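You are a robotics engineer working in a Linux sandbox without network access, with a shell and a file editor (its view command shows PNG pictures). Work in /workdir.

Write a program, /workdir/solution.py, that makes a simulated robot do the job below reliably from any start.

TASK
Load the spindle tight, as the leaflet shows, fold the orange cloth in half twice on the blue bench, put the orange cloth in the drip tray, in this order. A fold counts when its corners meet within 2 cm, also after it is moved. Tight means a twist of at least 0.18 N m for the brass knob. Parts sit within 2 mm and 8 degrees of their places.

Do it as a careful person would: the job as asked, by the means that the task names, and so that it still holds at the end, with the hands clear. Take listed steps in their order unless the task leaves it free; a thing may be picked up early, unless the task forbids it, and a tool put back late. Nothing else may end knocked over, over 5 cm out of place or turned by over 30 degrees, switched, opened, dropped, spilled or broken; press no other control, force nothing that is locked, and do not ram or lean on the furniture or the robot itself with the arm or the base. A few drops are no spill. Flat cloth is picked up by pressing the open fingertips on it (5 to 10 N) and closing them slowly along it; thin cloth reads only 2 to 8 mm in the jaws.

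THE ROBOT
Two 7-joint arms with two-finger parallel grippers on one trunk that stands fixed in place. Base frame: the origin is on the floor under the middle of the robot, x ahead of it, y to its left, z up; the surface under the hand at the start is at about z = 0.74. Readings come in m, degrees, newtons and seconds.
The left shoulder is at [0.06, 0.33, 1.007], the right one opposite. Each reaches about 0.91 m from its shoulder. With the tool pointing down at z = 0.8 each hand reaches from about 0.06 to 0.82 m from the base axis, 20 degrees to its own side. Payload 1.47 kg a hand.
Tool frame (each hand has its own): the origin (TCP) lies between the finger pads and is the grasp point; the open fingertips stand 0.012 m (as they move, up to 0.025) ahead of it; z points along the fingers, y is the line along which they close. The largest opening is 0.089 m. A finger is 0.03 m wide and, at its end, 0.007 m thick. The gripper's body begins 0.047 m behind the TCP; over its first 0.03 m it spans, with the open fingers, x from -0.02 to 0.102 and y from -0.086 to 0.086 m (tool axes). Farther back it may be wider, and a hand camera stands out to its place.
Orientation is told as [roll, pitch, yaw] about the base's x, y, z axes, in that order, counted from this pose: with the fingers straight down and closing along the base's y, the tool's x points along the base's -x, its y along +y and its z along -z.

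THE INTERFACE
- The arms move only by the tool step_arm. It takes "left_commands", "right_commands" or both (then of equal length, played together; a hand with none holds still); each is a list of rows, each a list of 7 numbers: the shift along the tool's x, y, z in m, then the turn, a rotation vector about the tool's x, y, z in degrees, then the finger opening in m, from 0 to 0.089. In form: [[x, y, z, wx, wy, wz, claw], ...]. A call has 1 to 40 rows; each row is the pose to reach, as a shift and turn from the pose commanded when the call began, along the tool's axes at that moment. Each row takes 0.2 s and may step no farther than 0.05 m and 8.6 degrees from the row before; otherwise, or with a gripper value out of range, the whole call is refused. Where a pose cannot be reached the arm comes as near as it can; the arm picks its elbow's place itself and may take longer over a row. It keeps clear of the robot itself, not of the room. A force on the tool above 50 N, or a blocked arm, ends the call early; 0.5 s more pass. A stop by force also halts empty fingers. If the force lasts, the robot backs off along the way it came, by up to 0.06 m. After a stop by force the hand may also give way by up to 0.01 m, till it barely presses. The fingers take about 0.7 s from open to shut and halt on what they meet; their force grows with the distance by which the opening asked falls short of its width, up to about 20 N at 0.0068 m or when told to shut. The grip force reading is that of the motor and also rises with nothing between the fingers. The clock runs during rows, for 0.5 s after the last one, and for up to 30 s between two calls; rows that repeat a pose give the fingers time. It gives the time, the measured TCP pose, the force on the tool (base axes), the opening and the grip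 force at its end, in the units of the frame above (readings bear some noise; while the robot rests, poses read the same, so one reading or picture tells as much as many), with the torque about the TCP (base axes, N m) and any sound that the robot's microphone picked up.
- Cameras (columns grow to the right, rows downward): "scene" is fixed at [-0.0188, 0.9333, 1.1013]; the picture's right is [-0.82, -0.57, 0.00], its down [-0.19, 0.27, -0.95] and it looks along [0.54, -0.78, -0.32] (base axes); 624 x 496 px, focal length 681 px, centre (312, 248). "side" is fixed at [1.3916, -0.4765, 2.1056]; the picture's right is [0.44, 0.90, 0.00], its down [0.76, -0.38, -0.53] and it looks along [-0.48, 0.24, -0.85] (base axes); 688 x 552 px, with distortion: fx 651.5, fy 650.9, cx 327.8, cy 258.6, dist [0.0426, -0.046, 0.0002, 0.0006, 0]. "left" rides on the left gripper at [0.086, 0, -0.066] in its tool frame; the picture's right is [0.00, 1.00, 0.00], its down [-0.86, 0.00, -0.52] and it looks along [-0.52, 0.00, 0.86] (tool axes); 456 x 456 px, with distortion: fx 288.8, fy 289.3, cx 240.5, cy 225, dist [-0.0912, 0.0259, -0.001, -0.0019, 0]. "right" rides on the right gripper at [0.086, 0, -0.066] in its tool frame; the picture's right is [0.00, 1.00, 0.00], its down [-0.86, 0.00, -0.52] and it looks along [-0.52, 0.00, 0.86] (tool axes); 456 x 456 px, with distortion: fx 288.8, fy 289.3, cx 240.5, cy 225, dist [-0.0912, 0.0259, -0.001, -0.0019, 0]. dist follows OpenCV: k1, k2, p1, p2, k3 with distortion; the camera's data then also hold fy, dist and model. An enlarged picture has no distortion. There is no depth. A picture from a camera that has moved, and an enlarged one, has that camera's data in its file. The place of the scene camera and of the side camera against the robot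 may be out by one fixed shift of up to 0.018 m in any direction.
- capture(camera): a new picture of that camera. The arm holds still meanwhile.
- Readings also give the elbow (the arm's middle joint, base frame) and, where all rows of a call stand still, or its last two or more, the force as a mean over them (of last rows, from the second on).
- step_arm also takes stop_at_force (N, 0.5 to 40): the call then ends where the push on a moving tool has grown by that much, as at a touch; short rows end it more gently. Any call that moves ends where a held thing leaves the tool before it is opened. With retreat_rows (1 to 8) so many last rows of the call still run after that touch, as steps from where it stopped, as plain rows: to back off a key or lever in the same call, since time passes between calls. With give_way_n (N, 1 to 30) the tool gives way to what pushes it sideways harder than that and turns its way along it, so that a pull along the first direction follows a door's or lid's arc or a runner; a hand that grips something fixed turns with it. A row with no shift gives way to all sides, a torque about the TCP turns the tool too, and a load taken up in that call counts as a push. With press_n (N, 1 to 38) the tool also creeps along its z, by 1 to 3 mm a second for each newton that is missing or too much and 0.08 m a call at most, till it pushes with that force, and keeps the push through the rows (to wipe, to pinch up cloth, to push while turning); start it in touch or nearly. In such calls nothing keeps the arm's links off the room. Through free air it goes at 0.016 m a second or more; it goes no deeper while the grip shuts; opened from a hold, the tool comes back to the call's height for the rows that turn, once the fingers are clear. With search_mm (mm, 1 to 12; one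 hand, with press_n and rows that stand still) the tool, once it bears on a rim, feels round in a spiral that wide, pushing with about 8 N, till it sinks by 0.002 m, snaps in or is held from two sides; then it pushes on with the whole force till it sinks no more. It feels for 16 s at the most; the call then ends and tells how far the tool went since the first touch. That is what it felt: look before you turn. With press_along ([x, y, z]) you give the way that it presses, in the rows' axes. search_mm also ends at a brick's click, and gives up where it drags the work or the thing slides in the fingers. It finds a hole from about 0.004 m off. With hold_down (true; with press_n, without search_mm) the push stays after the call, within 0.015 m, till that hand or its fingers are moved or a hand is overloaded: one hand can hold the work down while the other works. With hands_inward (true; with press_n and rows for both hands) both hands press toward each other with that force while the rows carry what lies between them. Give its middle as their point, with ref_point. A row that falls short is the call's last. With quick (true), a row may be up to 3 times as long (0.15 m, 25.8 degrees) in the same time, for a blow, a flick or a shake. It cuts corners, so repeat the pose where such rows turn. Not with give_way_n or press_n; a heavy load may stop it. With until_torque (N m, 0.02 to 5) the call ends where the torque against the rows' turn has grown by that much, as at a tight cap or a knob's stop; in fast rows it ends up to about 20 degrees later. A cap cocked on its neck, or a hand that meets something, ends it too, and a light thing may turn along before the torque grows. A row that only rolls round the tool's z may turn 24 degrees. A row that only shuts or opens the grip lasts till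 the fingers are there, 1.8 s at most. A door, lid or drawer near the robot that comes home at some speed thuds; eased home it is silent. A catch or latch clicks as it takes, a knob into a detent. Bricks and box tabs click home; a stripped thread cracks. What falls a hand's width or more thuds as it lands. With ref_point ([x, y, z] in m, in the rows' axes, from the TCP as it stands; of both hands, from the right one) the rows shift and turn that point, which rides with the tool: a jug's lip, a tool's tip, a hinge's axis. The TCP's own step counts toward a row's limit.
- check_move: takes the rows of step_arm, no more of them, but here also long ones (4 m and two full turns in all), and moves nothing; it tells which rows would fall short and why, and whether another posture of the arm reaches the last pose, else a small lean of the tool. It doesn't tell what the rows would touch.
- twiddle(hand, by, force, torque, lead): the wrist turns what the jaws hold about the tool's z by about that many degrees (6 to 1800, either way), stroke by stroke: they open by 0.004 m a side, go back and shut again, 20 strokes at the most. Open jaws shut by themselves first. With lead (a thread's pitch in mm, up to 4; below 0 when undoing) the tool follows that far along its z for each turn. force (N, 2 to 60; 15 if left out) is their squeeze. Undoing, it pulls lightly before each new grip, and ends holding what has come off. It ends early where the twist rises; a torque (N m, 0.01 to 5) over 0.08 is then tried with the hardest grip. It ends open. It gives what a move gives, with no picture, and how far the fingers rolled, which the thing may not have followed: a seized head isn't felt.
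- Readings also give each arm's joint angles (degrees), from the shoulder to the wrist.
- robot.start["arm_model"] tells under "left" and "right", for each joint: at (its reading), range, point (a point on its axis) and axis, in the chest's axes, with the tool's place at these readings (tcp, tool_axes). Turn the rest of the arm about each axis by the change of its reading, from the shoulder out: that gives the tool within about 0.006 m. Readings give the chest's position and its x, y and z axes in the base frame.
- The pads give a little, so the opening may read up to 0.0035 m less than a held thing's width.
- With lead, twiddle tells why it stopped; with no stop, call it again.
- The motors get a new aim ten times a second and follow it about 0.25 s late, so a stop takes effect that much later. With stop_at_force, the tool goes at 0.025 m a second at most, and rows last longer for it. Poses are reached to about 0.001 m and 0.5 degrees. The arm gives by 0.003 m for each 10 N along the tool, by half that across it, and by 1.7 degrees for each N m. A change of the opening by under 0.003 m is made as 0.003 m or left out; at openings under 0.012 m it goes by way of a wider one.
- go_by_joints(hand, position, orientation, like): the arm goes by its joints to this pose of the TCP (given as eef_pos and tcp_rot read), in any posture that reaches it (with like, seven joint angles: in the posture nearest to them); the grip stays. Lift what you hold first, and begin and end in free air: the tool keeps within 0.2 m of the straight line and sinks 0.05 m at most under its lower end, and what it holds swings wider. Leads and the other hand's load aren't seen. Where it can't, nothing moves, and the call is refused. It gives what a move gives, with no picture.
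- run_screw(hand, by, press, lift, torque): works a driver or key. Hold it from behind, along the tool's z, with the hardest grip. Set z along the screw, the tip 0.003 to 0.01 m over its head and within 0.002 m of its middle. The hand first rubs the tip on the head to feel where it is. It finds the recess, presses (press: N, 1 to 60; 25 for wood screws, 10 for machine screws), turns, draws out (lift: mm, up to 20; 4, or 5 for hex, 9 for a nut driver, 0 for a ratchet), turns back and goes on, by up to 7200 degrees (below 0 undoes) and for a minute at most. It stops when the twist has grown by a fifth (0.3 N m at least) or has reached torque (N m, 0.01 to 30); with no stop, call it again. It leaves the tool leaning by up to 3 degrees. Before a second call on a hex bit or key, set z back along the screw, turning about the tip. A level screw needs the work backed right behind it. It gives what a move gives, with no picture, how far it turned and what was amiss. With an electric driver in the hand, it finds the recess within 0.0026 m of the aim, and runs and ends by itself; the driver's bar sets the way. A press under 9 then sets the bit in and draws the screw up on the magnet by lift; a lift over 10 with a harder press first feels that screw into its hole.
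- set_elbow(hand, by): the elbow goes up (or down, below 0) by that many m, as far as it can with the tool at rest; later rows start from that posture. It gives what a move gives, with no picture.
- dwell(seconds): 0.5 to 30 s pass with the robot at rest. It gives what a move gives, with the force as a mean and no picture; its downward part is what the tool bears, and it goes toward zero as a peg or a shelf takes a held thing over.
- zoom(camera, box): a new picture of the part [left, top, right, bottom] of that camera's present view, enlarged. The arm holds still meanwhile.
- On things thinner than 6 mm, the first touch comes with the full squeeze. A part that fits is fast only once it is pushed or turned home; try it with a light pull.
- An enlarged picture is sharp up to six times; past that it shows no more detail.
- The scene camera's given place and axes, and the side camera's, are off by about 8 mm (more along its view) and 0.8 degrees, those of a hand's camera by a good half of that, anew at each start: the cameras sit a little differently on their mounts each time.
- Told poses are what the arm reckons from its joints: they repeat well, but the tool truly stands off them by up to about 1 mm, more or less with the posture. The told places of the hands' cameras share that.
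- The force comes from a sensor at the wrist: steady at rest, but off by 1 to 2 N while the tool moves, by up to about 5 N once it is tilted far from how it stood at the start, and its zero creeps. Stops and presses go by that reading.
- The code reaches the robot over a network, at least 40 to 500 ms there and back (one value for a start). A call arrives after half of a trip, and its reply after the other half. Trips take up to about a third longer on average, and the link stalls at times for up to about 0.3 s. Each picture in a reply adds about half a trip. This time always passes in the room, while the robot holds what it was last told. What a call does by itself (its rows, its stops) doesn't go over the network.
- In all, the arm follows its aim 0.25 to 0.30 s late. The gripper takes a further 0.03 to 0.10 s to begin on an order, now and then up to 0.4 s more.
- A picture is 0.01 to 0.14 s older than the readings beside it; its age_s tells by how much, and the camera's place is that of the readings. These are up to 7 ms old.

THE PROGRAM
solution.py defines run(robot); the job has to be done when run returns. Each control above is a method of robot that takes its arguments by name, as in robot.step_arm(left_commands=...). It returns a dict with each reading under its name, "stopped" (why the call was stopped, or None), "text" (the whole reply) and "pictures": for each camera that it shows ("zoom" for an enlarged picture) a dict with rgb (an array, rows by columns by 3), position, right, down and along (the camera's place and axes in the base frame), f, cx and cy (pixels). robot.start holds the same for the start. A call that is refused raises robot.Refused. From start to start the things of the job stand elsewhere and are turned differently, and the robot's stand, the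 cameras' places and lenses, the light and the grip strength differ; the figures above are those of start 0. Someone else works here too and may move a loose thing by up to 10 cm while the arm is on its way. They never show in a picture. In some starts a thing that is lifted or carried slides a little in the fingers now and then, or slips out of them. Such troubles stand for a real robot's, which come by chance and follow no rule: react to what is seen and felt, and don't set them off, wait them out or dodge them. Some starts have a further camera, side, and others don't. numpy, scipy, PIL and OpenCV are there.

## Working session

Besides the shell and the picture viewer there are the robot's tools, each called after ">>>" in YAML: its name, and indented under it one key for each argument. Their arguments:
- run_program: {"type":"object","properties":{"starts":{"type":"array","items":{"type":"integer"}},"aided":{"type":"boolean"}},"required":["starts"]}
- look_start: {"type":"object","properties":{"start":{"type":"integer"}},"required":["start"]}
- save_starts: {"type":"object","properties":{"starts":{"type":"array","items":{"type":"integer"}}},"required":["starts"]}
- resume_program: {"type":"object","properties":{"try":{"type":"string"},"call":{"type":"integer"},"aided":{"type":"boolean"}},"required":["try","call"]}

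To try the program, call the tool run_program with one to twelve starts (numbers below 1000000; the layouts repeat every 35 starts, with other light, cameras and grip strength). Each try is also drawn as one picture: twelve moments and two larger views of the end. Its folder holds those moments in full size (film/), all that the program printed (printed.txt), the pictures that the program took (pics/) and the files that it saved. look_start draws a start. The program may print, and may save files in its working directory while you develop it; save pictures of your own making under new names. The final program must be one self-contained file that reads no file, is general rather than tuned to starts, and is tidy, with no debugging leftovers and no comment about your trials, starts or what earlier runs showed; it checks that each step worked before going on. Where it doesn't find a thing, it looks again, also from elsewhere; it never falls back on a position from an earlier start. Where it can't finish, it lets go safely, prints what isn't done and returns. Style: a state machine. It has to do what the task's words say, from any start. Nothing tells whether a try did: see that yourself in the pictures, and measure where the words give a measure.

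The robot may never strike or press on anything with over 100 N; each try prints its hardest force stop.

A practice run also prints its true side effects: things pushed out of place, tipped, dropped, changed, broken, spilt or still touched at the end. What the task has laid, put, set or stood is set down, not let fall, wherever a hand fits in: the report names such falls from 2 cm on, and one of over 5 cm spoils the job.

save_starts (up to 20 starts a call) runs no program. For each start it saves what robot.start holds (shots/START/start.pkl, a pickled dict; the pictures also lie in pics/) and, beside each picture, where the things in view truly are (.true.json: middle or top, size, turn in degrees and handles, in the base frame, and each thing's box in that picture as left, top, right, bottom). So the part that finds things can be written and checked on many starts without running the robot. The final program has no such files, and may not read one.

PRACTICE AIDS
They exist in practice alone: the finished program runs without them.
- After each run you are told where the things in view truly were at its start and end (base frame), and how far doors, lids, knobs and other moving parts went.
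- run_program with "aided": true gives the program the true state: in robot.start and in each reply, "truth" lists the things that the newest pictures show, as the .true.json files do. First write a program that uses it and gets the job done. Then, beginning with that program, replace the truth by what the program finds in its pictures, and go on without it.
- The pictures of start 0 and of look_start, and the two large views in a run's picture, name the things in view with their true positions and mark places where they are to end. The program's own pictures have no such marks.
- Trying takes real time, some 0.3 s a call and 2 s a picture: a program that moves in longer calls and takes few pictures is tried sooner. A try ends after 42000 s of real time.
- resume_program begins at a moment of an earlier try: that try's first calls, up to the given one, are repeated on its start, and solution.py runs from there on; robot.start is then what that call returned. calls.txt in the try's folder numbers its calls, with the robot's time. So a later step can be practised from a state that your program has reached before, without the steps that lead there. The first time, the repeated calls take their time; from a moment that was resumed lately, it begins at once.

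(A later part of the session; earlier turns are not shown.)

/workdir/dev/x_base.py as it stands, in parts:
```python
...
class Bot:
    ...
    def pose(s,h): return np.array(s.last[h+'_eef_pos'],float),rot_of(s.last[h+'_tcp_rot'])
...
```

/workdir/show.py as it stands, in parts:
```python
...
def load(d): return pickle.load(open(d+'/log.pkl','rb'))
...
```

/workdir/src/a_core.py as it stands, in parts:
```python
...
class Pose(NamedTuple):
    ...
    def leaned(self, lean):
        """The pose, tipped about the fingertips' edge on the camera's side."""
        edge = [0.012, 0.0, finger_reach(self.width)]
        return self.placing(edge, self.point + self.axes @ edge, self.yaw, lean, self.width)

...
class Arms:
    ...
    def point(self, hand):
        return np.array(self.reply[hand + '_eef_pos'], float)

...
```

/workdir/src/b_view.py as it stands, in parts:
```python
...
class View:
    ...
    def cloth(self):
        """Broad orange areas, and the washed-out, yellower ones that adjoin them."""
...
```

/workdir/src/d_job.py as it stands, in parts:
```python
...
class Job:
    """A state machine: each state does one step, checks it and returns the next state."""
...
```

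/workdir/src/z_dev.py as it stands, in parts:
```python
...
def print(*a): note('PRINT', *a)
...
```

```bash
cd /workdir && cp keep/final_v8.py solution.py; r=$(ls -dt runs/* | head -1 | sed 's/runs.//; s/_.*//'); ./ls1 $r; ./lh $r; ./lr $r; grep -h '^leans' runs/${r}_*/dbg.txt
```

```text
1203: OK;
1205: OK;
1238: OK;
1240: OK;
573: fetch: the spacer moved;lift_off: slip;lift_off: slip;OK;
1203: (299x293 289) (299x293 289) 024|024 (150x298 8) 032|032 (149x292 7) 046|049 (149x151 10) 049 (149x149 9)  far 9
1205: (299x293 290) 024|024 (149x298 6) 048|056 (149x151 10) 056 (147x147 8)  far 10
1238: (300x293 289) (298x293 289) 023|023 (150x297 7) 035|049 (150x151 9) 052 (145x145 8)  far 11
1240: (300x294 290) 024|024 (149x297 6) 04|051 (149x152 7) 051 (147x146 7)  far 9
573: (299x293 289) (298x293 289) 023|023 (150x298 7) 035|052 (150x151 10) 064 (149x149 8)  far 8
1203: [17, 69] ; 1205: [69, 61] ; 1238: [29, 69] ; 1240: [69, 61] ; 573: [23, 69] ; 
leans -0.0 [15.0, 0.0]
leans 0.1 [0.0, 0.0]
leans 0.0 [10.0, 0.0]
leans -0.1 [0.0, 0.0]
leans 0.1 [10.0, 0.0]
```

```bash
cd /workdir && cat > dev/audit.py <<'E'
import pickle,glob,numpy as np,sys
n=0
for d in sorted(glob.glob('/workdir/runs/*')):
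    r=int(d.split('/')[-1].split('_')[0])
    if r<int(sys.argv[1]): continue
    try: L=pickle.load(open(d+'/log.pkl','rb'))
    except Exception: continue
    last={}; out=[]; n+=1
    for e in L:
        for t in e['truth'] or []:
            if t['name'] in ('dipping spindle','drip tray','leaflet') and 'centre' in t:
                c=np.array(t['centre']); k=t['name']
                if k in last:
                    dd=np.linalg.norm(c-last[k][0])*1000; a,b=last[k][1],e['state']
                    usual=k=='dipping spindle' and a in('hold_base','start_knob','thread')
                    if dd>(9 if usual else 2.5): out.append(f'{k.split()[-1]} {dd:.0f}mm {a}>{b}')
                last[k]=(c,e['state'])
    if out: print(d.split('/')[-1],int(d.split('start')[1])%35,out)
print(n,'logs')
E
python3 dev/audit.py 85
cat > src/s_lean.py <<'E'
Job.leaning_clear = lambda self, pose, *s: pose.leaned((5.0, 10.0, 15.0)[int(self.cloth.middle[0] > 0.47) + int(self.cloth.middle[0] > 0.53)]) if pose.point[1] > self.cloth.middle[1] else pose
E
./bld a_core b_view c_vision d_job z_dev s_cloth s_lean
```

```text
089_start413 28 ['spindle 72mm fetch>fetch']
100_start61 26 ['tray 7mm fold_once>inspect_cloth']
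101_start10 10 ['tray 4mm fold_once>fold_once']
101_start9 9 ['spindle 78mm calibrate>calibrate']
110_start1095 10 ['tray 3mm fold_once>inspect_cloth']
121_start1128 8 ['spindle 3mm feel_stack>survey']
121_start1137 17 ['spindle 3mm fetch>thread']
128_start573 13 ['spindle 4mm fold_once>inspect_cloth']
101 logs
```

>>> run_program:
  starts: [1190,1195,1216,1197,1200]
  aided: true

```text
start 1190: the program ran to its end; ended at 192 s after 106 calls; force stops 0; side effects: none; picture: runs/131_start1190/film.png
truly, at the start (base frame, m): dipping spindle middle [0.558, 0.13, 0.795], turned -176.0 degrees; white spacer middle [0.641, 0.12, 0.747], turned -160.0 degrees; large stator middle [0.415, 0.253, 0.75], turned 59.0 degrees; white spacer middle [0.626, 0.206, 0.747], turned 55.0 degrees; medium stator middle [0.47, 0.134, 0.748], turned 82.0 degrees; white spacer middle [0.566, 0.404, 0.747], turned -103.0 degrees; small stator middle [0.426, 0.331, 0.747], turned -12.0 degrees; brass knob middle [0.355, 0.401, 0.751], turned -77.0 degrees; orange cloth middle [0.455, -0.135, 0.741], its own corners [[0.314, 0.017, 0.741], [0.299, -0.271, 0.741], [0.596, -0.287, 0.741], [0.608, -0.003, 0.741]], 100% lying open; blue bench top [0.6, -0.1, 0.74], turned -90.0 degrees; drip tray top [0.495, -0.453, 0.744], turned -82.0 degrees; leaflet middle [0.816, 0.261, 0.873], turned -89.0 degrees; drip tray middle [0.495, -0.453, 0.75], turned -82.0 degrees
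truly, at the end (base frame, m): dipping spindle middle [0.558, 0.13, 0.795], turned -176.0 degrees; white spacer middle [0.641, 0.12, 0.747], turned -160.0 degrees; large stator middle [0.415, 0.253, 0.75], turned 59.0 degrees; white spacer middle [0.626, 0.206, 0.747], turned 55.0 degrees; medium stator middle [0.47, 0.134, 0.748], turned 82.0 degrees; white spacer middle [0.566, 0.404, 0.747], turned -103.0 degrees; small stator middle [0.426, 0.331, 0.747], turned -12.0 degrees; brass knob middle [0.355, 0.401, 0.751], turned -77.0 degrees; orange cloth middle [0.505, -0.458, 0.748], its own corners [[0.565, -0.377, 0.748], [0.562, -0.379, 0.746], [0.567, -0.387, 0.745], [0.563, -0.382, 0.75]], 26% lying open; blue bench top [0.6, -0.1, 0.74], turned -90.0 degrees; drip tray top [0.495, -0.453, 0.744], turned -82.0 degrees; drip tray middle [0.495, -0.453, 0.75], turned -82.0 degrees

start 1195: the program ran to its end; ended at 217 s after 108 calls; force stops 0; side effects: none; picture: runs/131_start1195/film.png
truly, at the start (base frame, m): dipping spindle middle [0.577, 0.259, 0.795], turned 7.0 degrees; white spacer middle [0.473, 0.278, 0.747], turned 150.0 degrees; large stator middle [0.429, 0.468, 0.75], turned 31.0 degrees; white spacer middle [0.363, 0.306, 0.747], turned -1.0 degrees; medium stator middle [0.432, 0.383, 0.748], turned 133.0 degrees; white spacer middle [0.358, 0.399, 0.747], turned -119.0 degrees; small stator middle [0.407, 0.241, 0.747], turned -174.0 degrees; brass knob middle [0.492, 0.223, 0.751], turned 26.0 degrees; orange cloth middle [0.503, 0.008, 0.741], its own corners [[0.334, 0.128, 0.741], [0.379, -0.157, 0.741], [0.673, -0.111, 0.741], [0.625, 0.168, 0.741]], 100% lying open; blue bench top [0.6, 0.05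, 0.74], turned -90.0 degrees; drip tray top [0.492, -0.326, 0.744], turned -83.0 degrees; drip tray middle [0.492, -0.326, 0.75], turned -83.0 degrees; leaflet middle [0.758, 0.318, 0.873], turned -94.0 degrees
truly, at the end (base frame, m): dipping spindle middle [0.577, 0.259, 0.795], turned 7.0 degrees; white spacer middle [0.473, 0.278, 0.747], turned 150.0 degrees; large stator middle [0.429, 0.468, 0.75], turned 31.0 degrees; white spacer middle [0.363, 0.306, 0.747], turned -1.0 degrees; medium stator middle [0.432, 0.383, 0.748], turned 133.0 degrees; white spacer middle [0.358, 0.399, 0.747], turned -119.0 degrees; small stator middle [0.407, 0.241, 0.747], turned -174.0 degrees; brass knob middle [0.492, 0.223, 0.751], turned 26.0 degrees; orange cloth middle [0.5, -0.34, 0.748], its own corners [[0.561, -0.26, 0.747], [0.557, -0.261, 0.745], [0.564, -0.269, 0.745], [0.56, -0.265, 0.75]], 26% lying open; blue bench top [0.6, 0.05, 0.74], turned -90.0 degrees; drip tray top [0.492, -0.326, 0.744], turned -83.0 degrees; drip tray middle [0.492, -0.326, 0.75], turned -83.0 degrees

start 1216: the program ran to its end; ended at 270 s after 127 calls; force stops 0; side effects: none; picture: runs/131_start1216/film.png
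truly, at the start (base frame, m): dipping spindle middle [0.593, 0.109, 0.795], turned -146.0 degrees; white spacer middle [0.559, 0.201, 0.747], turned 96.0 degrees; large stator middle [0.471, 0.25, 0.75], turned -134.0 degrees; white spacer middle [0.48, 0.145, 0.747], turned -62.0 degrees; medium stator middle [0.63, 0.276, 0.748], turned -77.0 degrees; white spacer middle [0.401, 0.242, 0.747], turned 39.0 degrees; small stator middle [0.402, 0.151, 0.747], turned 98.0 degrees; brass knob middle [0.351, 0.421, 0.751], turned -159.0 degrees; orange cloth middle [0.502, -0.145, 0.741], its own corners [[0.347, -0.007, 0.741], [0.36, -0.296, 0.741], [0.658, -0.282, 0.741], [0.641, 0.001, 0.741]], 100% lying open; blue bench top [0.6, -0.1, 0.74], turned -90.0 degrees; drip tray top [0.414, -0.419, 0.744], turned -97.0 degrees; drip tray middle [0.414, -0.419, 0.75], turned -97.0 degrees; leaflet middle [0.798, 0.203, 0.873], turned -84.0 degrees
truly, at the end (base frame, m): dipping spindle middle [0.593, 0.109, 0.795], turned -146.0 degrees; white spacer middle [0.559, 0.201, 0.747], turned 96.0 degrees; large stator middle [0.471, 0.25, 0.75], turned -134.0 degrees; white spacer middle [0.48, 0.145, 0.747], turned -62.0 degrees; medium stator middle [0.63, 0.276, 0.748], turned -77.0 degrees; white spacer middle [0.401, 0.242, 0.747], turned 39.0 degrees; small stator middle [0.402, 0.151, 0.747], turned 98.0 degrees; brass knob middle [0.351, 0.421, 0.751], turned -159.0 degrees; orange cloth middle [0.409, -0.427, 0.747], its own corners [[0.489, -0.366, 0.748], [0.486, -0.367, 0.746], [0.487, -0.374, 0.745], [0.485, -0.37, 0.75]], 26% lying open; blue bench top [0.6, -0.1, 0.74], turned -90.0 degrees; drip tray top [0.414, -0.419, 0.744], turned -97.0 degrees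; drip tray middle [0.414, -0.419, 0.75], turned -97.0 degrees

start 1197: the program ran to its end; ended at 187 s after 110 calls; force stops 0; side effects: none; picture: runs/131_start1197/film.png
truly, at the start (base frame, m): dipping spindle middle [0.499, 0.163, 0.795], turned -7.0 degrees; white spacer middle [0.421, 0.426, 0.747], turned -90.0 degrees; large stator middle [0.613, 0.157, 0.75], turned -47.0 degrees; white spacer middle [0.367, 0.436, 0.747], turned -107.0 degrees; medium stator middle [0.432, 0.353, 0.748], turned 52.0 degrees; white spacer middle [0.553, 0.239, 0.747], turned -25.0 degrees; small stator middle [0.504, 0.276, 0.747], turned -84.0 degrees; brass knob middle [0.339, 0.141, 0.751], turned -92.0 degrees; orange cloth middle [0.542, -0.066, 0.741], its own corners [[0.383, 0.067, 0.741], [0.404, -0.221, 0.741], [0.701, -0.199, 0.741], [0.677, 0.083, 0.741]], 100% lying open; blue bench top [0.65, -0.05, 0.74], turned -90.0 degrees; drip tray top [0.496, -0.378, 0.744], turned -91.0 degrees; drip tray middle [0.496, -0.378, 0.75], turned -91.0 degrees
truly, at the end (base frame, m): dipping spindle middle [0.499, 0.163, 0.795], turned -7.0 degrees; white spacer middle [0.421, 0.426, 0.747], turned -90.0 degrees; large stator middle [0.613, 0.157, 0.75], turned -47.0 degrees; white spacer middle [0.367, 0.436, 0.747], turned -107.0 degrees; medium stator middle [0.432, 0.353, 0.748], turned 52.0 degrees; white spacer middle [0.553, 0.239, 0.747], turned -25.0 degrees; small stator middle [0.504, 0.276, 0.747], turned -84.0 degrees; brass knob middle [0.339, 0.141, 0.751], turned -92.0 degrees; orange cloth middle [0.501, -0.378, 0.748], its own corners [[0.571, -0.306, 0.748], [0.567, -0.306, 0.747], [0.57, -0.313, 0.745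], [0.569, -0.31, 0.75]], 27% lying open; blue bench top [0.65, -0.05, 0.74], turned -90.0 degrees; drip tray top [0.496, -0.378, 0.744], turned -91.0 degrees; drip tray middle [0.496, -0.378, 0.75], turned -91.0 degrees

start 1200: the program ran to its end; ended at 220 s after 123 calls; force stops 0; side effects: none; picture: runs/131_start1200/film.png
truly, at the start (base frame, m): dipping spindle middle [0.512, 0.092, 0.795], turned 5.0 degrees; white spacer middle [0.487, 0.429, 0.747], turned -30.0 degrees; large stator middle [0.527, 0.356, 0.75], turned 94.0 degrees; white spacer middle [0.418, 0.199, 0.747], turned 179.0 degrees; medium stator middle [0.665, 0.217, 0.748], turned -137.0 degrees; white spacer middle [0.578, 0.076, 0.747], turned 177.0 degrees; small stator middle [0.622, 0.289, 0.747], turned -6.0 degrees; brass knob middle [0.665, 0.111, 0.751], turned 67.0 degrees; orange cloth middle [0.6, -0.112, 0.741], its own corners [[0.434, 0.013, 0.741], [0.472, -0.276, 0.741], [0.766, -0.237, 0.741], [0.727, 0.044, 0.741]], 100% lying open; blue bench top [0.7, -0.1, 0.74], turned -90.0 degrees; drip tray top [0.54, -0.395, 0.744], turned -75.0 degrees
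truly, at the end (base frame, m): dipping spindle middle [0.512, 0.092, 0.795], turned 5.0 degrees; white spacer middle [0.487, 0.429, 0.747], turned -30.0 degrees; large stator middle [0.527, 0.356, 0.75], turned 94.0 degrees; white spacer middle [0.418, 0.199, 0.747], turned 179.0 degrees; medium stator middle [0.665, 0.217, 0.748], turned -137.0 degrees; white spacer middle [0.578, 0.076, 0.747], turned 177.0 degrees; small stator middle [0.622, 0.289, 0.747], turned -6.0 degrees; brass knob middle [0.665, 0.111, 0.751], turned 67.0 degrees; orange cloth middle [0.542, -0.395, 0.747], its own corners [[0.596, -0.31, 0.748], [0.593, -0.312, 0.746], [0.597, -0.318, 0.745], [0.593, -0.314, 0.75]], 26% lying open; blue bench top [0.7, -0.1, 0.74], turned -90.0 degrees; drip tray top [0.54, -0.395, 0.744], turned -75.0 degrees; drip tray middle [0.54, -0.395, 0.75], turned -75.0 degrees
```

```bash
cd /workdir && cp keep/final_v8.py solution.py; r=$(ls -dt runs/* | head -1 | sed 's/runs.//; s/_.*//'); ./ls1 $r; ./lh $r; ./lr $r; grep '^leans' runs/${r}_*/dbg.txt
```

```text
1190: OK;
1195: OK;
1197: OK;
1200: OK;
1216: OK;
1190: (300x294 288) 023|023 (151x299 7) 034|053 (151x152 12) 053 (152x151 8)  far 11
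1195: (300x294 289) (300x294 289) 023|023 (151x299 7) 036|063 (151x153 14) 063 (145x145 8)  far 11
1197: (300x294 289) 025|025 (150x298 7) 051|055 (151x153 9) 055 (152x149 6)  far 8
1200: (298x294 291) (298x294 291) (296x298 293) 024|028 (150x299 7) 044|052 (150x152 10) 048 (148x147 7)  far 9
1216: (300x294 289) (300x294 289) (297x299 293) 024|024 (150x299 7) 04|06 (150x153 10) 052 (149x148 7)  far 9
1190: [69, 59] ; 1195: [57, 69] ; 1197: [51, 45] ; 1200: [33, 0] [15, 15] ; 1216: [69, 0] [69, 27] ; 
runs/131_start1190/dbg.txt:leans 4.9 [5.0, 0.0]
runs/131_start1195/dbg.txt:leans 10.1 [10.0, 0.0]
runs/131_start1197/dbg.txt:leans 14.9 [15.0, 0.0]
runs/131_start1200/dbg.txt:leans 14.9 [15.0, 0.0]
runs/131_start1216/dbg.txt:leans 10.1 [10.0, 0.0]
```

```bash
cd /workdir && ./fin && cp solution.py keep/final_v9.py && diff keep/final_v8.py solution.py | grep -c '^>' && grep -nE 'truth|open\(|pickle|import (os|sys|time)' solution.py; awk 'length>115' solution.py | wc -l
```

```text
6b8e02aa21357dc1bcc3f982100dd7c4  solution.py
1560 solution.py
26
0
```

>>> run_program:
  starts: [602,605,608,611,614,617,620,623,626,629,632,635]
  aided: false

```text
start 602: the program ran to its end; ended at 633 s after 290 calls; force stops 0; side effects: none; picture: runs/132_start602/film.png
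truly, at the start (base frame, m): dipping spindle middle [0.499, 0.163, 0.795], turned -7.0 degrees; white spacer middle [0.421, 0.426, 0.747], turned -90.0 degrees; large stator middle [0.613, 0.157, 0.75], turned -47.0 degrees; white spacer middle [0.367, 0.436, 0.747], turned -107.0 degrees; medium stator middle [0.432, 0.353, 0.748], turned 52.0 degrees; white spacer middle [0.553, 0.239, 0.747], turned -25.0 degrees; small stator middle [0.504, 0.276, 0.747], turned -84.0 degrees; brass knob middle [0.339, 0.141, 0.751], turned -92.0 degrees; orange cloth middle [0.542, -0.066, 0.741], its own corners [[0.383, 0.067, 0.741], [0.404, -0.221, 0.741], [0.701, -0.199, 0.741], [0.677, 0.083, 0.741]], 100% lying open; blue bench top [0.65, -0.05, 0.74], turned -90.0 degrees; drip tray top [0.497, -0.378, 0.744], turned -91.0 degrees; drip tray middle [0.497, -0.378, 0.75], turned -91.0 degrees; leaflet middle [0.818, 0.284, 0.873], turned -86.0 degrees
truly, at the end (base frame, m): dipping spindle middle [0.5, 0.166, 0.795], turned -8.0 degrees; white spacer middle [0.5, 0.166, 0.789], turned -95.0 degrees; large stator middle [0.5, 0.166, 0.772], turned -50.0 degrees; white spacer middle [0.5, 0.165, 0.82], turned -105.0 degrees; medium stator middle [0.5, 0.166, 0.804], turned 49.0 degrees; white spacer middle [0.5, 0.166, 0.755], turned -26.0 degrees; small stator middle [0.5, 0.166, 0.834], turned -85.0 degrees; brass knob middle [0.5, 0.166, 0.853], turned -42.0 degrees; orange cloth middle [0.499, -0.391, 0.748], its own corners [[0.571, -0.321, 0.748], [0.567, -0.322, 0.746], [0.569, -0.329, 0.745], [0.568, -0.324, 0.75]], 26% lying open; blue bench top [0.65, -0.05, 0.74], turned -90.0 degrees; drip tray top [0.497, -0.378, 0.744], turned -91.0 degrees; drip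 tray middle [0.497, -0.378, 0.75], turned -91.0 degrees
The spindle is loaded tight and the folded cloth lies in the drip tray.

start 605: the program ran to its end; ended at 601 s after 302 calls; force stops 0; side effects: none; picture: runs/132_start605/film.png
truly, at the start (base frame, m): dipping spindle middle [0.512, 0.092, 0.795], turned 5.0 degrees; white spacer middle [0.487, 0.429, 0.747], turned -30.0 degrees; large stator middle [0.527, 0.356, 0.75], turned 94.0 degrees; white spacer middle [0.418, 0.199, 0.747], turned 179.0 degrees; medium stator middle [0.665, 0.217, 0.748], turned -137.0 degrees; white spacer middle [0.578, 0.076, 0.747], turned 177.0 degrees; small stator middle [0.622, 0.289, 0.747], turned -6.0 degrees; brass knob middle [0.665, 0.111, 0.751], turned 67.0 degrees; orange cloth middle [0.6, -0.112, 0.741], its own corners [[0.434, 0.013, 0.741], [0.472, -0.276, 0.741], [0.766, -0.237, 0.741], [0.727, 0.044, 0.741]], 100% lying open; blue bench top [0.7, -0.1, 0.74], turned -90.0 degrees; drip tray top [0.54, -0.395, 0.744], turned -75.0 degrees
truly, at the end (base frame, m): dipping spindle middle [0.517, 0.096, 0.795], turned 3.0 degrees; white spacer middle [0.518, 0.096, 0.82], turned -32.0 degrees; large stator middle [0.518, 0.097, 0.772], turned 91.0 degrees; white spacer middle [0.518, 0.096, 0.789], turned -179.0 degrees; medium stator middle [0.518, 0.096, 0.804], turned -136.0 degrees; white spacer middle [0.518, 0.097, 0.755], turned 175.0 degrees; small stator middle [0.518, 0.096, 0.834], turned -6.0 degrees; brass knob middle [0.517, 0.096, 0.853], turned 79.0 degrees; orange cloth middle [0.549, -0.393, 0.748], its own corners [[0.601, -0.306, 0.748], [0.596, -0.308, 0.746], [0.601, -0.317, 0.745], [0.6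, -0.311, 0.75]], 26% lying open; blue bench top [0.7, -0.1, 0.74], turned -90.0 degrees; drip tray top [0.54, -0.395, 0.744], turned -75.0 degrees; drip tray middle [0.54, -0.395, 0.75], turned -75.0 degrees
The spindle is loaded tight and the folded cloth lies in the drip tray.

start 608: the program ran to its end; ended at 726 s after 379 calls; force stops 0; side effects: none; picture: runs/132_start608/film.png
truly, at the start (base frame, m): dipping spindle middle [0.447, 0.276, 0.795], turned 151.0 degrees; white spacer middle [0.467, 0.374, 0.747], turned -138.0 degrees; large stator middle [0.618, 0.401, 0.75], turned -42.0 degrees; white spacer middle [0.349, 0.121, 0.747], turned -111.0 degrees; medium stator middle [0.41, 0.485, 0.748], turned 115.0 degrees; white spacer middle [0.63, 0.31, 0.747], turned 86.0 degrees; small stator middle [0.372, 0.392, 0.747], turned 37.0 degrees; brass knob middle [0.614, 0.508, 0.751], turned -74.0 degrees; orange cloth middle [0.549, 0.045, 0.741], its own corners [[0.439, 0.221, 0.741], [0.37, -0.06, 0.741], [0.66, -0.131, 0.741], [0.724, 0.146, 0.741]], 100% lying open; blue bench top [0.65, 0.05, 0.74], turned -90.0 degrees; drip tray top [0.55, -0.312, 0.744], turned -82.0 degrees; drip tray middle [0.55, -0.312, 0.75], turned -82.0 degrees; leaflet middle [0.855, 0.346, 0.873], turned -97.0 degrees
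truly, at the end (base frame, m): dipping spindle middle [0.447, 0.28, 0.795], turned 152.0 degrees; white spacer middle [0.447, 0.28, 0.755], turned -138.0 degrees; large stator middle [0.447, 0.281, 0.772], turned 148.0 degrees; white spacer middle [0.447, 0.28, 0.789], turned -111.0 degrees; medium stator middle [0.447, 0.28, 0.804], turned 110.0 degrees; white spacer middle [0.447, 0.28, 0.82], turned 4.0 degrees; small stator middle [0.447, 0.28, 0.834], turned 98.0 degrees; brass knob middle [0.447, 0.28, 0.853], turned 153.0 degrees; orange cloth middle [0.559, -0.318, 0.747], its own corners [[0.619, -0.238, 0.748], [0.617, -0.239, 0.746], [0.621, -0.247, 0.745], [0.616, -0.242, 0.75]], 26% lying open; blue bench top [0.65, 0.05, 0.74], turned -90.0 degrees; drip tray top [0.55, -0.312, 0.744], turned -82.0 degrees; drip tray middle [0.55, -0.312, 0.75], turned -82.0 degrees
lift_off: stopped in row 6 (left hand): the held thing left the tool; the commanded pose is now the measured one
lift_off: stopped in row 7 (left hand): the held thing left the tool; the commanded pose is now the measured one
thread: stopped in row 5 (left hand): the held thing left the tool; the commanded pose is now the measured one
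lift_off: stopped in row 7 (left hand): the held thing left the tool; the commanded pose is now the measured one
The spindle is loaded tight and the folded cloth lies in the drip tray.

start 611: the program ran to its end; ended at 585 s after 283 calls; force stops 0; side effects: none; picture: runs/132_start611/film.png
truly, at the start (base frame, m): dipping spindle middle [0.673, 0.193, 0.795], turned -51.0 degrees; white spacer middle [0.645, 0.286, 0.747], turned 118.0 degrees; large stator middle [0.409, 0.466, 0.75], turned 166.0 degrees; white spacer middle [0.547, 0.31, 0.747], turned -93.0 degrees; medium stator middle [0.438, 0.255, 0.748], turned 54.0 degrees; white spacer middle [0.331, 0.331, 0.747], turned 52.0 degrees; small stator middle [0.426, 0.127, 0.747], turned -173.0 degrees; brass knob middle [0.537, 0.23, 0.751], turned -108.0 degrees; orange cloth middle [0.511, -0.033, 0.741], its own corners [[0.386, 0.129, 0.751], [0.345, -0.157, 0.741], [0.64, -0.196, 0.741], [0.673, 0.087, 0.741]], 99% lying open; blue bench top [0.65, -0.05, 0.74], turned -90.0 degrees; drip tray top [0.564, -0.416, 0.744], turned -102.0 degrees
truly, at the end (base frame, m): dipping spindle middle [0.675, 0.195, 0.795], turned -51.0 degrees; white spacer middle [0.675, 0.195, 0.755], turned 139.0 degrees; large stator middle [0.675, 0.195, 0.772], turned 166.0 degrees; white spacer middle [0.675, 0.195, 0.789], turned -94.0 degrees; medium stator middle [0.674, 0.195, 0.804], turned 54.0 degrees; white spacer middle [0.675, 0.195, 0.82], turned 52.0 degrees; small stator middle [0.674, 0.195, 0.834], turned -173.0 degrees; brass knob middle [0.675, 0.195, 0.853], turned -178.0 degrees; orange cloth middle [0.567, -0.413, 0.748], its own corners [[0.65, -0.356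, 0.75], [0.645, -0.354, 0.747], [0.647, -0.364, 0.745], [0.648, -0.36, 0.751]], 26% lying open; blue bench top [0.65, -0.05, 0.74], turned -90.0 degrees; drip tray top [0.564, -0.416, 0.744], turned -102.0 degrees; drip tray middle [0.564, -0.416, 0.75], turned -102.0 degrees
The spindle is loaded tight and the folded cloth lies in the drip tray.

start 614: the program ran to its end; ended at 620 s after 308 calls; force stops 0; side effects: none; picture: runs/132_start614/film.png
truly, at the start (base frame, m): dipping spindle middle [0.552, 0.344, 0.795], turned -31.0 degrees; white spacer middle [0.428, 0.45, 0.747], turned -173.0 degrees; large stator middle [0.554, 0.221, 0.75], turned 4.0 degrees; white spacer middle [0.427, 0.33, 0.747], turned 79.0 degrees; medium stator middle [0.512, 0.14, 0.748], turned 178.0 degrees; white spacer middle [0.399, 0.29, 0.747], turned 179.0 degrees; small stator middle [0.394, 0.194, 0.747], turned -18.0 degrees; brass knob middle [0.39, 0.139, 0.751], turned 68.0 degrees; orange cloth middle [0.556, -0.073, 0.741], its own corners [[0.41, 0.074, 0.741], [0.405, -0.215, 0.741], [0.703, -0.22, 0.741], [0.704, 0.064, 0.741]], 100% lying open; blue bench top [0.65, -0.05, 0.74], turned -90.0 degrees; drip tray top [0.507, -0.403, 0.744], turned -87.0 degrees; drip tray middle [0.507, -0.403, 0.75], turned -87.0 degrees; leaflet middle [0.844, 0.235, 0.873], turned -99.0 degrees
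truly, at the end (base frame, m): dipping spindle middle [0.553, 0.347, 0.795], turned -29.0 degrees; white spacer middle [0.553, 0.347, 0.82], turned -171.0 degrees; large stator middle [0.552, 0.348, 0.772], turned 6.0 degrees; white spacer middle [0.552, 0.348, 0.755], turned 161.0 degrees; medium stator middle [0.553, 0.347, 0.804], turned -178.0 degrees; white spacer middle [0.553, 0.347, 0.789], turned -178.0 degrees; small stator middle [0.553, 0.347, 0.834], turned -16.0 degrees; brass knob middle [0.553, 0.347, 0.853], turned -15.0 degrees; orange cloth middle [0.505, -0.401, 0.747], its own corners [[0.57, -0.326, 0.748], [0.567, -0.326, 0.746], [0.571, -0.333, 0.745], [0.568, -0.329, 0.75]], 26% lying open; blue bench top [0.65, -0.05, 0.74], turned -90.0 degrees; drip tray top [0.507, -0.403, 0.744], turned -87.0 degrees; drip tray middle [0.507, -0.403, 0.75], turned -87.0 degrees
calibrate: the medium stator is not where it was
The spindle is loaded tight and the folded cloth lies in the drip tray.

start 617: the program ran to its end; ended at 706 s after 306 calls; force stops 0; side effects: none; picture: runs/132_start617/film.png
truly, at the start (base frame, m): dipping spindle middle [0.547, 0.163, 0.795], turned 127.0 degrees; white spacer middle [0.293, 0.134, 0.747], turned 157.0 degrees; large stator middle [0.435, 0.251, 0.75], turned 37.0 degrees; white spacer middle [0.311, 0.342, 0.747], turned -157.0 degrees; medium stator middle [0.41, 0.432, 0.748], turned -137.0 degrees; white spacer middle [0.296, 0.297, 0.747], turned 125.0 degrees; small stator middle [0.343, 0.286, 0.747], turned -171.0 degrees; brass knob middle [0.601, 0.269, 0.751], turned 178.0 degrees; orange cloth middle [0.42, -0.075, 0.741], its own corners [[0.244, 0.035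, 0.741], [0.305, -0.247, 0.741], [0.596, -0.184, 0.741], [0.533, 0.092, 0.741]], 100% lying open; blue bench top [0.55, -0.05, 0.74], turned -90.0 degrees; drip tray top [0.478, -0.426, 0.744], turned -107.0 degrees; leaflet middle [0.756, 0.253, 0.873], turned -90.0 degrees
truly, at the end (base frame, m): dipping spindle middle [0.551, 0.168, 0.795], turned 123.0 degrees; white spacer middle [0.551, 0.168, 0.755], turned -85.0 degrees; large stator middle [0.551, 0.167, 0.772], turned 38.0 degrees; white spacer middle [0.551, 0.168, 0.82], turned -155.0 degrees; medium stator middle [0.551, 0.167, 0.804], turned -137.0 degrees; white spacer middle [0.551, 0.168, 0.789], turned 126.0 degrees; small stator middle [0.551, 0.168, 0.834], turned -164.0 degrees; brass knob middle [0.551, 0.168, 0.853], turned -106.0 degrees; orange cloth middle [0.484, -0.432, 0.748], its own corners [[0.571, -0.38, 0.748], [0.566, -0.379, 0.746], [0.567, -0.387, 0.745], [0.568, -0.383, 0.75]], 26% lying open; blue bench top [0.55, -0.05, 0.74], turned -90.0 degrees; drip tray top [0.478, -0.426, 0.744], turned -107.0 degrees; drip tray middle [0.478, -0.426, 0.75], turned -107.0 degrees
thread: stopped in row 10 (left hand): the held thing left the tool; the commanded pose is now the measured one
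The spindle is loaded tight and the folded cloth lies in the drip tray.

start 620: the program ran to its end; ended at 799 s after 383 calls; force stops 0; side effects: none; picture: runs/132_start620/film.png
truly, at the start (base frame, m): dipping spindle middle [0.316, 0.334, 0.795], turned 141.0 degrees; white spacer middle [0.283, 0.144, 0.747], turned -84.0 degrees; large stator middle [0.577, 0.213, 0.75], turned 83.0 degrees; white spacer middle [0.454, 0.249, 0.747], turned -151.0 degrees; medium stator middle [0.541, 0.134, 0.748], turned 93.0 degrees; white spacer middle [0.341, 0.084, 0.747], turned 148.0 degrees; small stator middle [0.521, 0.395, 0.747], turned 19.0 degrees; brass knob middle [0.258, 0.248, 0.751], turned -110.0 degrees; orange cloth middle [0.416, -0.115, 0.741], its own corners [[0.303, 0.059, 0.741], [0.239, -0.222, 0.741], [0.529, -0.289, 0.741], [0.589, -0.012, 0.741]], 100% lying open; blue bench top [0.55, -0.1, 0.74], turned -90.0 degrees; drip tray top [0.498, -0.488, 0.744], turned -116.0 degrees; leaflet middle [0.753, 0.234, 0.873], turned -91.0 degrees
truly, at the end (base frame, m): dipping spindle middle [0.317, 0.339, 0.795], turned 153.0 degrees; white spacer middle [0.317, 0.339, 0.789], turned -78.0 degrees; large stator middle [0.318, 0.339, 0.772], turned 99.0 degrees; white spacer middle [0.318, 0.339, 0.755], turned -140.0 degrees; medium stator middle [0.318, 0.339, 0.804], turned 52.0 degrees; white spacer middle [0.318, 0.339, 0.82], turned 150.0 degrees; small stator middle [0.317, 0.339, 0.834], turned 18.0 degrees; brass knob middle [0.317, 0.339, 0.853], turned 166.0 degrees; orange cloth middle [0.496, -0.499, 0.748], its own corners [[0.588, -0.46, 0.748], [0.583, -0.458, 0.746], [0.585, -0.468,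 0.745], [0.585, -0.463, 0.75]], 26% lying open; blue bench top [0.55, -0.1, 0.74], turned -90.0 degrees; drip tray top [0.498, -0.488, 0.744], turned -116.0 degrees; drip tray middle [0.498, -0.488, 0.75], turned -116.0 degrees
lift_off: stopped in row 5 (left hand): the held thing left the tool; the commanded pose is now the measured one
thread: stopped in row 5 (left hand): the held thing left the tool; the commanded pose is now the measured one
thread: stopped in row 7 (left hand): the held thing left the tool; the commanded pose is now the measured one
The spindle is loaded tight and the folded cloth lies in the drip tray.

start 623: the program ran to its end; ended at 644 s after 315 calls; force stops 0; side effects: none; picture: runs/132_start623/film.png
truly, at the start (base frame, m): dipping spindle middle [0.468, 0.16, 0.795], turned -137.0 degrees; white spacer middle [0.455, 0.373, 0.747], turned -92.0 degrees; large stator middle [0.364, 0.342, 0.75], turned -133.0 degrees; white spacer middle [0.391, 0.241, 0.747], turned 40.0 degrees; medium stator middle [0.563, 0.316, 0.748], turned -68.0 degrees; white spacer middle [0.253, 0.128, 0.747], turned 50.0 degrees; small stator middle [0.566, 0.452, 0.747], turned -155.0 degrees; brass knob middle [0.27, 0.24, 0.751], turned -23.0 degrees; orange cloth middle [0.426, -0.094, 0.741], its own corners [[0.264, 0.036, 0.741], [0.291, -0.251, 0.741], [0.588, -0.224, 0.741], [0.558, 0.058, 0.741]], 100% lying open; blue bench top [0.55, -0.05, 0.74], turned -90.0 degrees; drip tray top [0.461, -0.418, 0.744], turned -124.0 degrees; leaflet middle [0.719, 0.277, 0.873], turned -87.0 degrees
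truly, at the end (base frame, m): dipping spindle middle [0.471, 0.164, 0.795], turned -135.0 degrees; white spacer middle [0.471, 0.164, 0.789], turned -92.0 degrees; large stator middle [0.471, 0.164, 0.772], turned -131.0 degrees; white spacer middle [0.471, 0.164, 0.755], turned 42.0 degrees; medium stator middle [0.471, 0.164, 0.804], turned -70.0 degrees; white spacer middle [0.471, 0.164, 0.82], turned 143.0 degrees; small stator middle [0.471, 0.164, 0.834], turned -155.0 degrees; brass knob middle [0.471, 0.164, 0.853], turned -107.0 degrees; orange cloth middle [0.456, -0.416, 0.748], its own corners [[0.554, -0.39, 0.748], [0.549, -0.39, 0.747], [0.547, -0.396, 0.745], [0.549, -0.391, 0.75]], 27% lying open; blue bench top [0.55, -0.05, 0.74], turned -90.0 degrees; drip tray top [0.461, -0.418, 0.744], turned -124.0 degrees; drip tray middle [0.461, -0.418, 0.75], turned -124.0 degrees
fetch: the spacer is not where it was
The spindle is loaded tight and the folded cloth lies in the drip tray.

start 626: the program ran to its end; ended at 726 s after 360 calls; force stops 0; side effects: none; picture: runs/132_start626/film.png
truly, at the start (base frame, m): dipping spindle middle [0.373, 0.436, 0.795], turned 19.0 degrees; white spacer middle [0.583, 0.433, 0.747], turned 55.0 degrees; large stator middle [0.527, 0.159, 0.75], turned -33.0 degrees; white spacer middle [0.526, 0.266, 0.747], turned 124.0 degrees; medium stator middle [0.519, 0.378, 0.748], turned -105.0 degrees; white spacer middle [0.676, 0.103, 0.747], turned -177.0 degrees; small stator middle [0.466, 0.265, 0.747], turned 48.0 degrees; brass knob middle [0.579, 0.311, 0.751], turned 109.0 degrees; orange cloth middle [0.56, -0.088, 0.741], its own corners [[0.388, 0.027, 0.741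], [0.44, -0.256, 0.741], [0.733, -0.203, 0.741], [0.679, 0.075, 0.741]], 100% lying open; blue bench top [0.65, -0.05, 0.74], turned -90.0 degrees; drip tray top [0.509, -0.398, 0.744], turned -64.0 degrees; drip tray middle [0.509, -0.398, 0.75], turned -64.0 degrees
truly, at the end (base frame, m): dipping spindle middle [0.376, 0.437, 0.795], turned 19.0 degrees; white spacer middle [0.376, 0.437, 0.755], turned 55.0 degrees; large stator middle [0.376, 0.437, 0.772], turned -36.0 degrees; white spacer middle [0.376, 0.437, 0.789], turned 124.0 degrees; medium stator middle [0.376, 0.437, 0.804], turned -113.0 degrees; white spacer middle [0.376, 0.437, 0.82], turned 21.0 degrees; small stator middle [0.376, 0.437, 0.834], turned 154.0 degrees; brass knob middle [0.376, 0.437, 0.853], turned -66.0 degrees; orange cloth middle [0.513, -0.396, 0.747], its own corners [[0.547, -0.302, 0.748], [0.545, -0.303, 0.746], [0.551, -0.309, 0.745], [0.545, -0.307, 0.75]], 27% lying open; blue bench top [0.65, -0.05, 0.74], turned -90.0 degrees; drip tray top [0.509, -0.398, 0.744], turned -64.0 degrees; drip tray middle [0.509, -0.398, 0.75], turned -64.0 degrees
thread: stopped in row 7 (left hand): the held thing left the tool; the commanded pose is now the measured one
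lift_off: stopped in row 7 (left hand): the held thing left the tool; the commanded pose is now the measured one
lift_off: the small stator has left the fingers
The spindle is loaded tight and the folded cloth lies in the drip tray.

start 629: the program ran to its end; ended at 669 s after 297 calls; force stops 0; side effects: none; picture: runs/132_start629/film.png
truly, at the start (base frame, m): dipping spindle middle [0.431, 0.261, 0.795], turned -48.0 degrees; white spacer middle [0.606, 0.191, 0.747], turned -63.0 degrees; large stator middle [0.618, 0.249, 0.75], turned 170.0 degrees; white spacer middle [0.348, 0.228, 0.747], turned 137.0 degrees; medium stator middle [0.495, 0.386, 0.748], turned -151.0 degrees; white spacer middle [0.471, 0.136, 0.747], turned -30.0 degrees; small stator middle [0.398, 0.147, 0.747], turned 155.0 degrees; brass knob middle [0.608, 0.146, 0.751], turned -106.0 degrees; orange cloth middle [0.49, -0.078, 0.741], its own corners [[0.329, 0.052, 0.741], [0.355, -0.235, 0.741], [0.652, -0.208, 0.741], [0.623, 0.074, 0.741]], 100% lying open; blue bench top [0.65, -0.05, 0.74], turned -90.0 degrees; drip tray top [0.59, -0.376, 0.744], turned -72.0 degrees; drip tray middle [0.59, -0.376, 0.75], turned -72.0 degrees
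truly, at the end (base frame, m): dipping spindle middle [0.436, 0.263, 0.795], turned -48.0 degrees; white spacer middle [0.436, 0.263, 0.82], turned -63.0 degrees; large stator middle [0.436, 0.264, 0.772], turned 170.0 degrees; white spacer middle [0.436, 0.264, 0.755], turned 137.0 degrees; medium stator middle [0.436, 0.263, 0.804], turned -152.0 degrees; white spacer middle [0.436, 0.263, 0.789], turned -31.0 degrees; small stator middle [0.436, 0.264, 0.834], turned -98.0 degrees; brass knob middle [0.436, 0.263, 0.853], turned 80.0 degrees; orange cloth middle [0.594, -0.379, 0.747], its own corners [[0.637, -0.288, 0.748], [0.633, -0.29, 0.746], [0.639, -0.296, 0.745], [0.636, -0.292, 0.75]], 27% lying open; blue bench top [0.65, -0.05, 0.74], turned -90.0 degrees; drip tray top [0.59, -0.376, 0.744], turned -72.0 degrees; drip tray middle [0.59, -0.376, 0.75], turned -72.0 degrees
fetch: the small stator is not where it was
The spindle is loaded tight and the folded cloth lies in the drip tray.

start 632: the program ran to its end; ended at 712 s after 324 calls; force stops 0; side effects: none; picture: runs/132_start632/film.png
truly, at the start (base frame, m): dipping spindle middle [0.548, 0.15, 0.795], turned 102.0 degrees; white spacer middle [0.55, 0.277, 0.747], turned -178.0 degrees; large stator middle [0.662, 0.201, 0.75], turned -27.0 degrees; white spacer middle [0.703, 0.382, 0.747], turned 164.0 degrees; medium stator middle [0.458, 0.221, 0.748], turned -178.0 degrees; white spacer middle [0.545, 0.374, 0.747], turned 70.0 degrees; small stator middle [0.347, 0.154, 0.747], turned 149.0 degrees; brass knob middle [0.451, 0.156, 0.751], turned 81.0 degrees; orange cloth middle [0.573, -0.084, 0.741], its own corners [[0.421, 0.057, 0.741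], [0.428, -0.232, 0.741], [0.725, -0.225, 0.741], [0.716, 0.058, 0.741]], 100% lying open; blue bench top [0.65, -0.05, 0.74], turned -90.0 degrees; drip tray top [0.621, -0.349, 0.744], turned -91.0 degrees; drip tray middle [0.621, -0.349, 0.75], turned -91.0 degrees
truly, at the end (base frame, m): dipping spindle middle [0.55, 0.15, 0.795], turned 111.0 degrees; white spacer middle [0.549, 0.15, 0.755], turned -170.0 degrees; large stator middle [0.549, 0.15, 0.772], turned -19.0 degrees; white spacer middle [0.549, 0.149, 0.82], turned -113.0 degrees; medium stator middle [0.549, 0.149, 0.804], turned -179.0 degrees; white spacer middle [0.55, 0.15, 0.789], turned 78.0 degrees; small stator middle [0.549, 0.149, 0.834], turned 149.0 degrees; brass knob middle [0.55, 0.15, 0.853], turned -106.0 degrees; orange cloth middle [0.622, -0.356, 0.747], its own corners [[0.693, -0.284, 0.748], [0.688, -0.284, 0.746], [0.692, -0.294, 0.745], [0.69, -0.287, 0.75]], 27% lying open; blue bench top [0.65, -0.05, 0.74], turned -90.0 degrees; drip tray top [0.621, -0.349, 0.744], turned -91.0 degrees; drip tray middle [0.621, -0.349, 0.75], turned -91.0 degrees
lift_off: stopped in row 6 (left hand): the held thing left the tool; the commanded pose is now the measured one
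The spindle is loaded tight and the folded cloth lies in the drip tray.

start 635: the program ran to its end; ended at 611 s after 277 calls; force stops 0; side effects: none; picture: runs/132_start635/film.png
truly, at the start (base frame, m): dipping spindle middle [0.577, 0.258, 0.795], turned 7.0 degrees; white spacer middle [0.473, 0.278, 0.747], turned 150.0 degrees; large stator middle [0.429, 0.468, 0.75], turned 31.0 degrees; white spacer middle [0.363, 0.306, 0.747], turned -1.0 degrees; medium stator middle [0.432, 0.383, 0.748], turned 133.0 degrees; white spacer middle [0.358, 0.399, 0.747], turned -119.0 degrees; small stator middle [0.408, 0.241, 0.747], turned -174.0 degrees; brass knob middle [0.492, 0.223, 0.751], turned 26.0 degrees; orange cloth middle [0.503, 0.008, 0.741], its own corners [[0.334, 0.128, 0.741], [0.379, -0.158, 0.741], [0.673, -0.112, 0.741], [0.626, 0.168, 0.741]], 100% lying open; blue bench top [0.6, 0.05, 0.74], turned -90.0 degrees; drip tray top [0.492, -0.326, 0.744], turned -83.0 degrees; drip tray middle [0.492, -0.326, 0.75], turned -83.0 degrees; leaflet middle [0.758, 0.317, 0.873], turned -94.0 degrees
truly, at the end (base frame, m): dipping spindle middle [0.581, 0.265, 0.795], turned 7.0 degrees; white spacer middle [0.581, 0.265, 0.755], turned 149.0 degrees; large stator middle [0.581, 0.265, 0.772], turned 29.0 degrees; white spacer middle [0.581, 0.265, 0.789], turned -9.0 degrees; medium stator middle [0.581, 0.265, 0.804], turned 132.0 degrees; white spacer middle [0.581, 0.265, 0.82], turned -121.0 degrees; small stator middle [0.581, 0.265, 0.834], turned -176.0 degrees; brass knob middle [0.581, 0.265, 0.853], turned -15.0 degrees; orange cloth middle [0.491, -0.328, 0.748], its own corners [[0.552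, -0.249, 0.748], [0.55, -0.25, 0.747], [0.555, -0.258, 0.745], [0.551, -0.253, 0.75]], 26% lying open; blue bench top [0.6, 0.05, 0.74], turned -90.0 degrees; drip tray top [0.492, -0.326, 0.744], turned -83.0 degrees; drip tray middle [0.492, -0.326, 0.75], turned -83.0 degrees
The spindle is loaded tight and the folded cloth lies in the drip tray.
```

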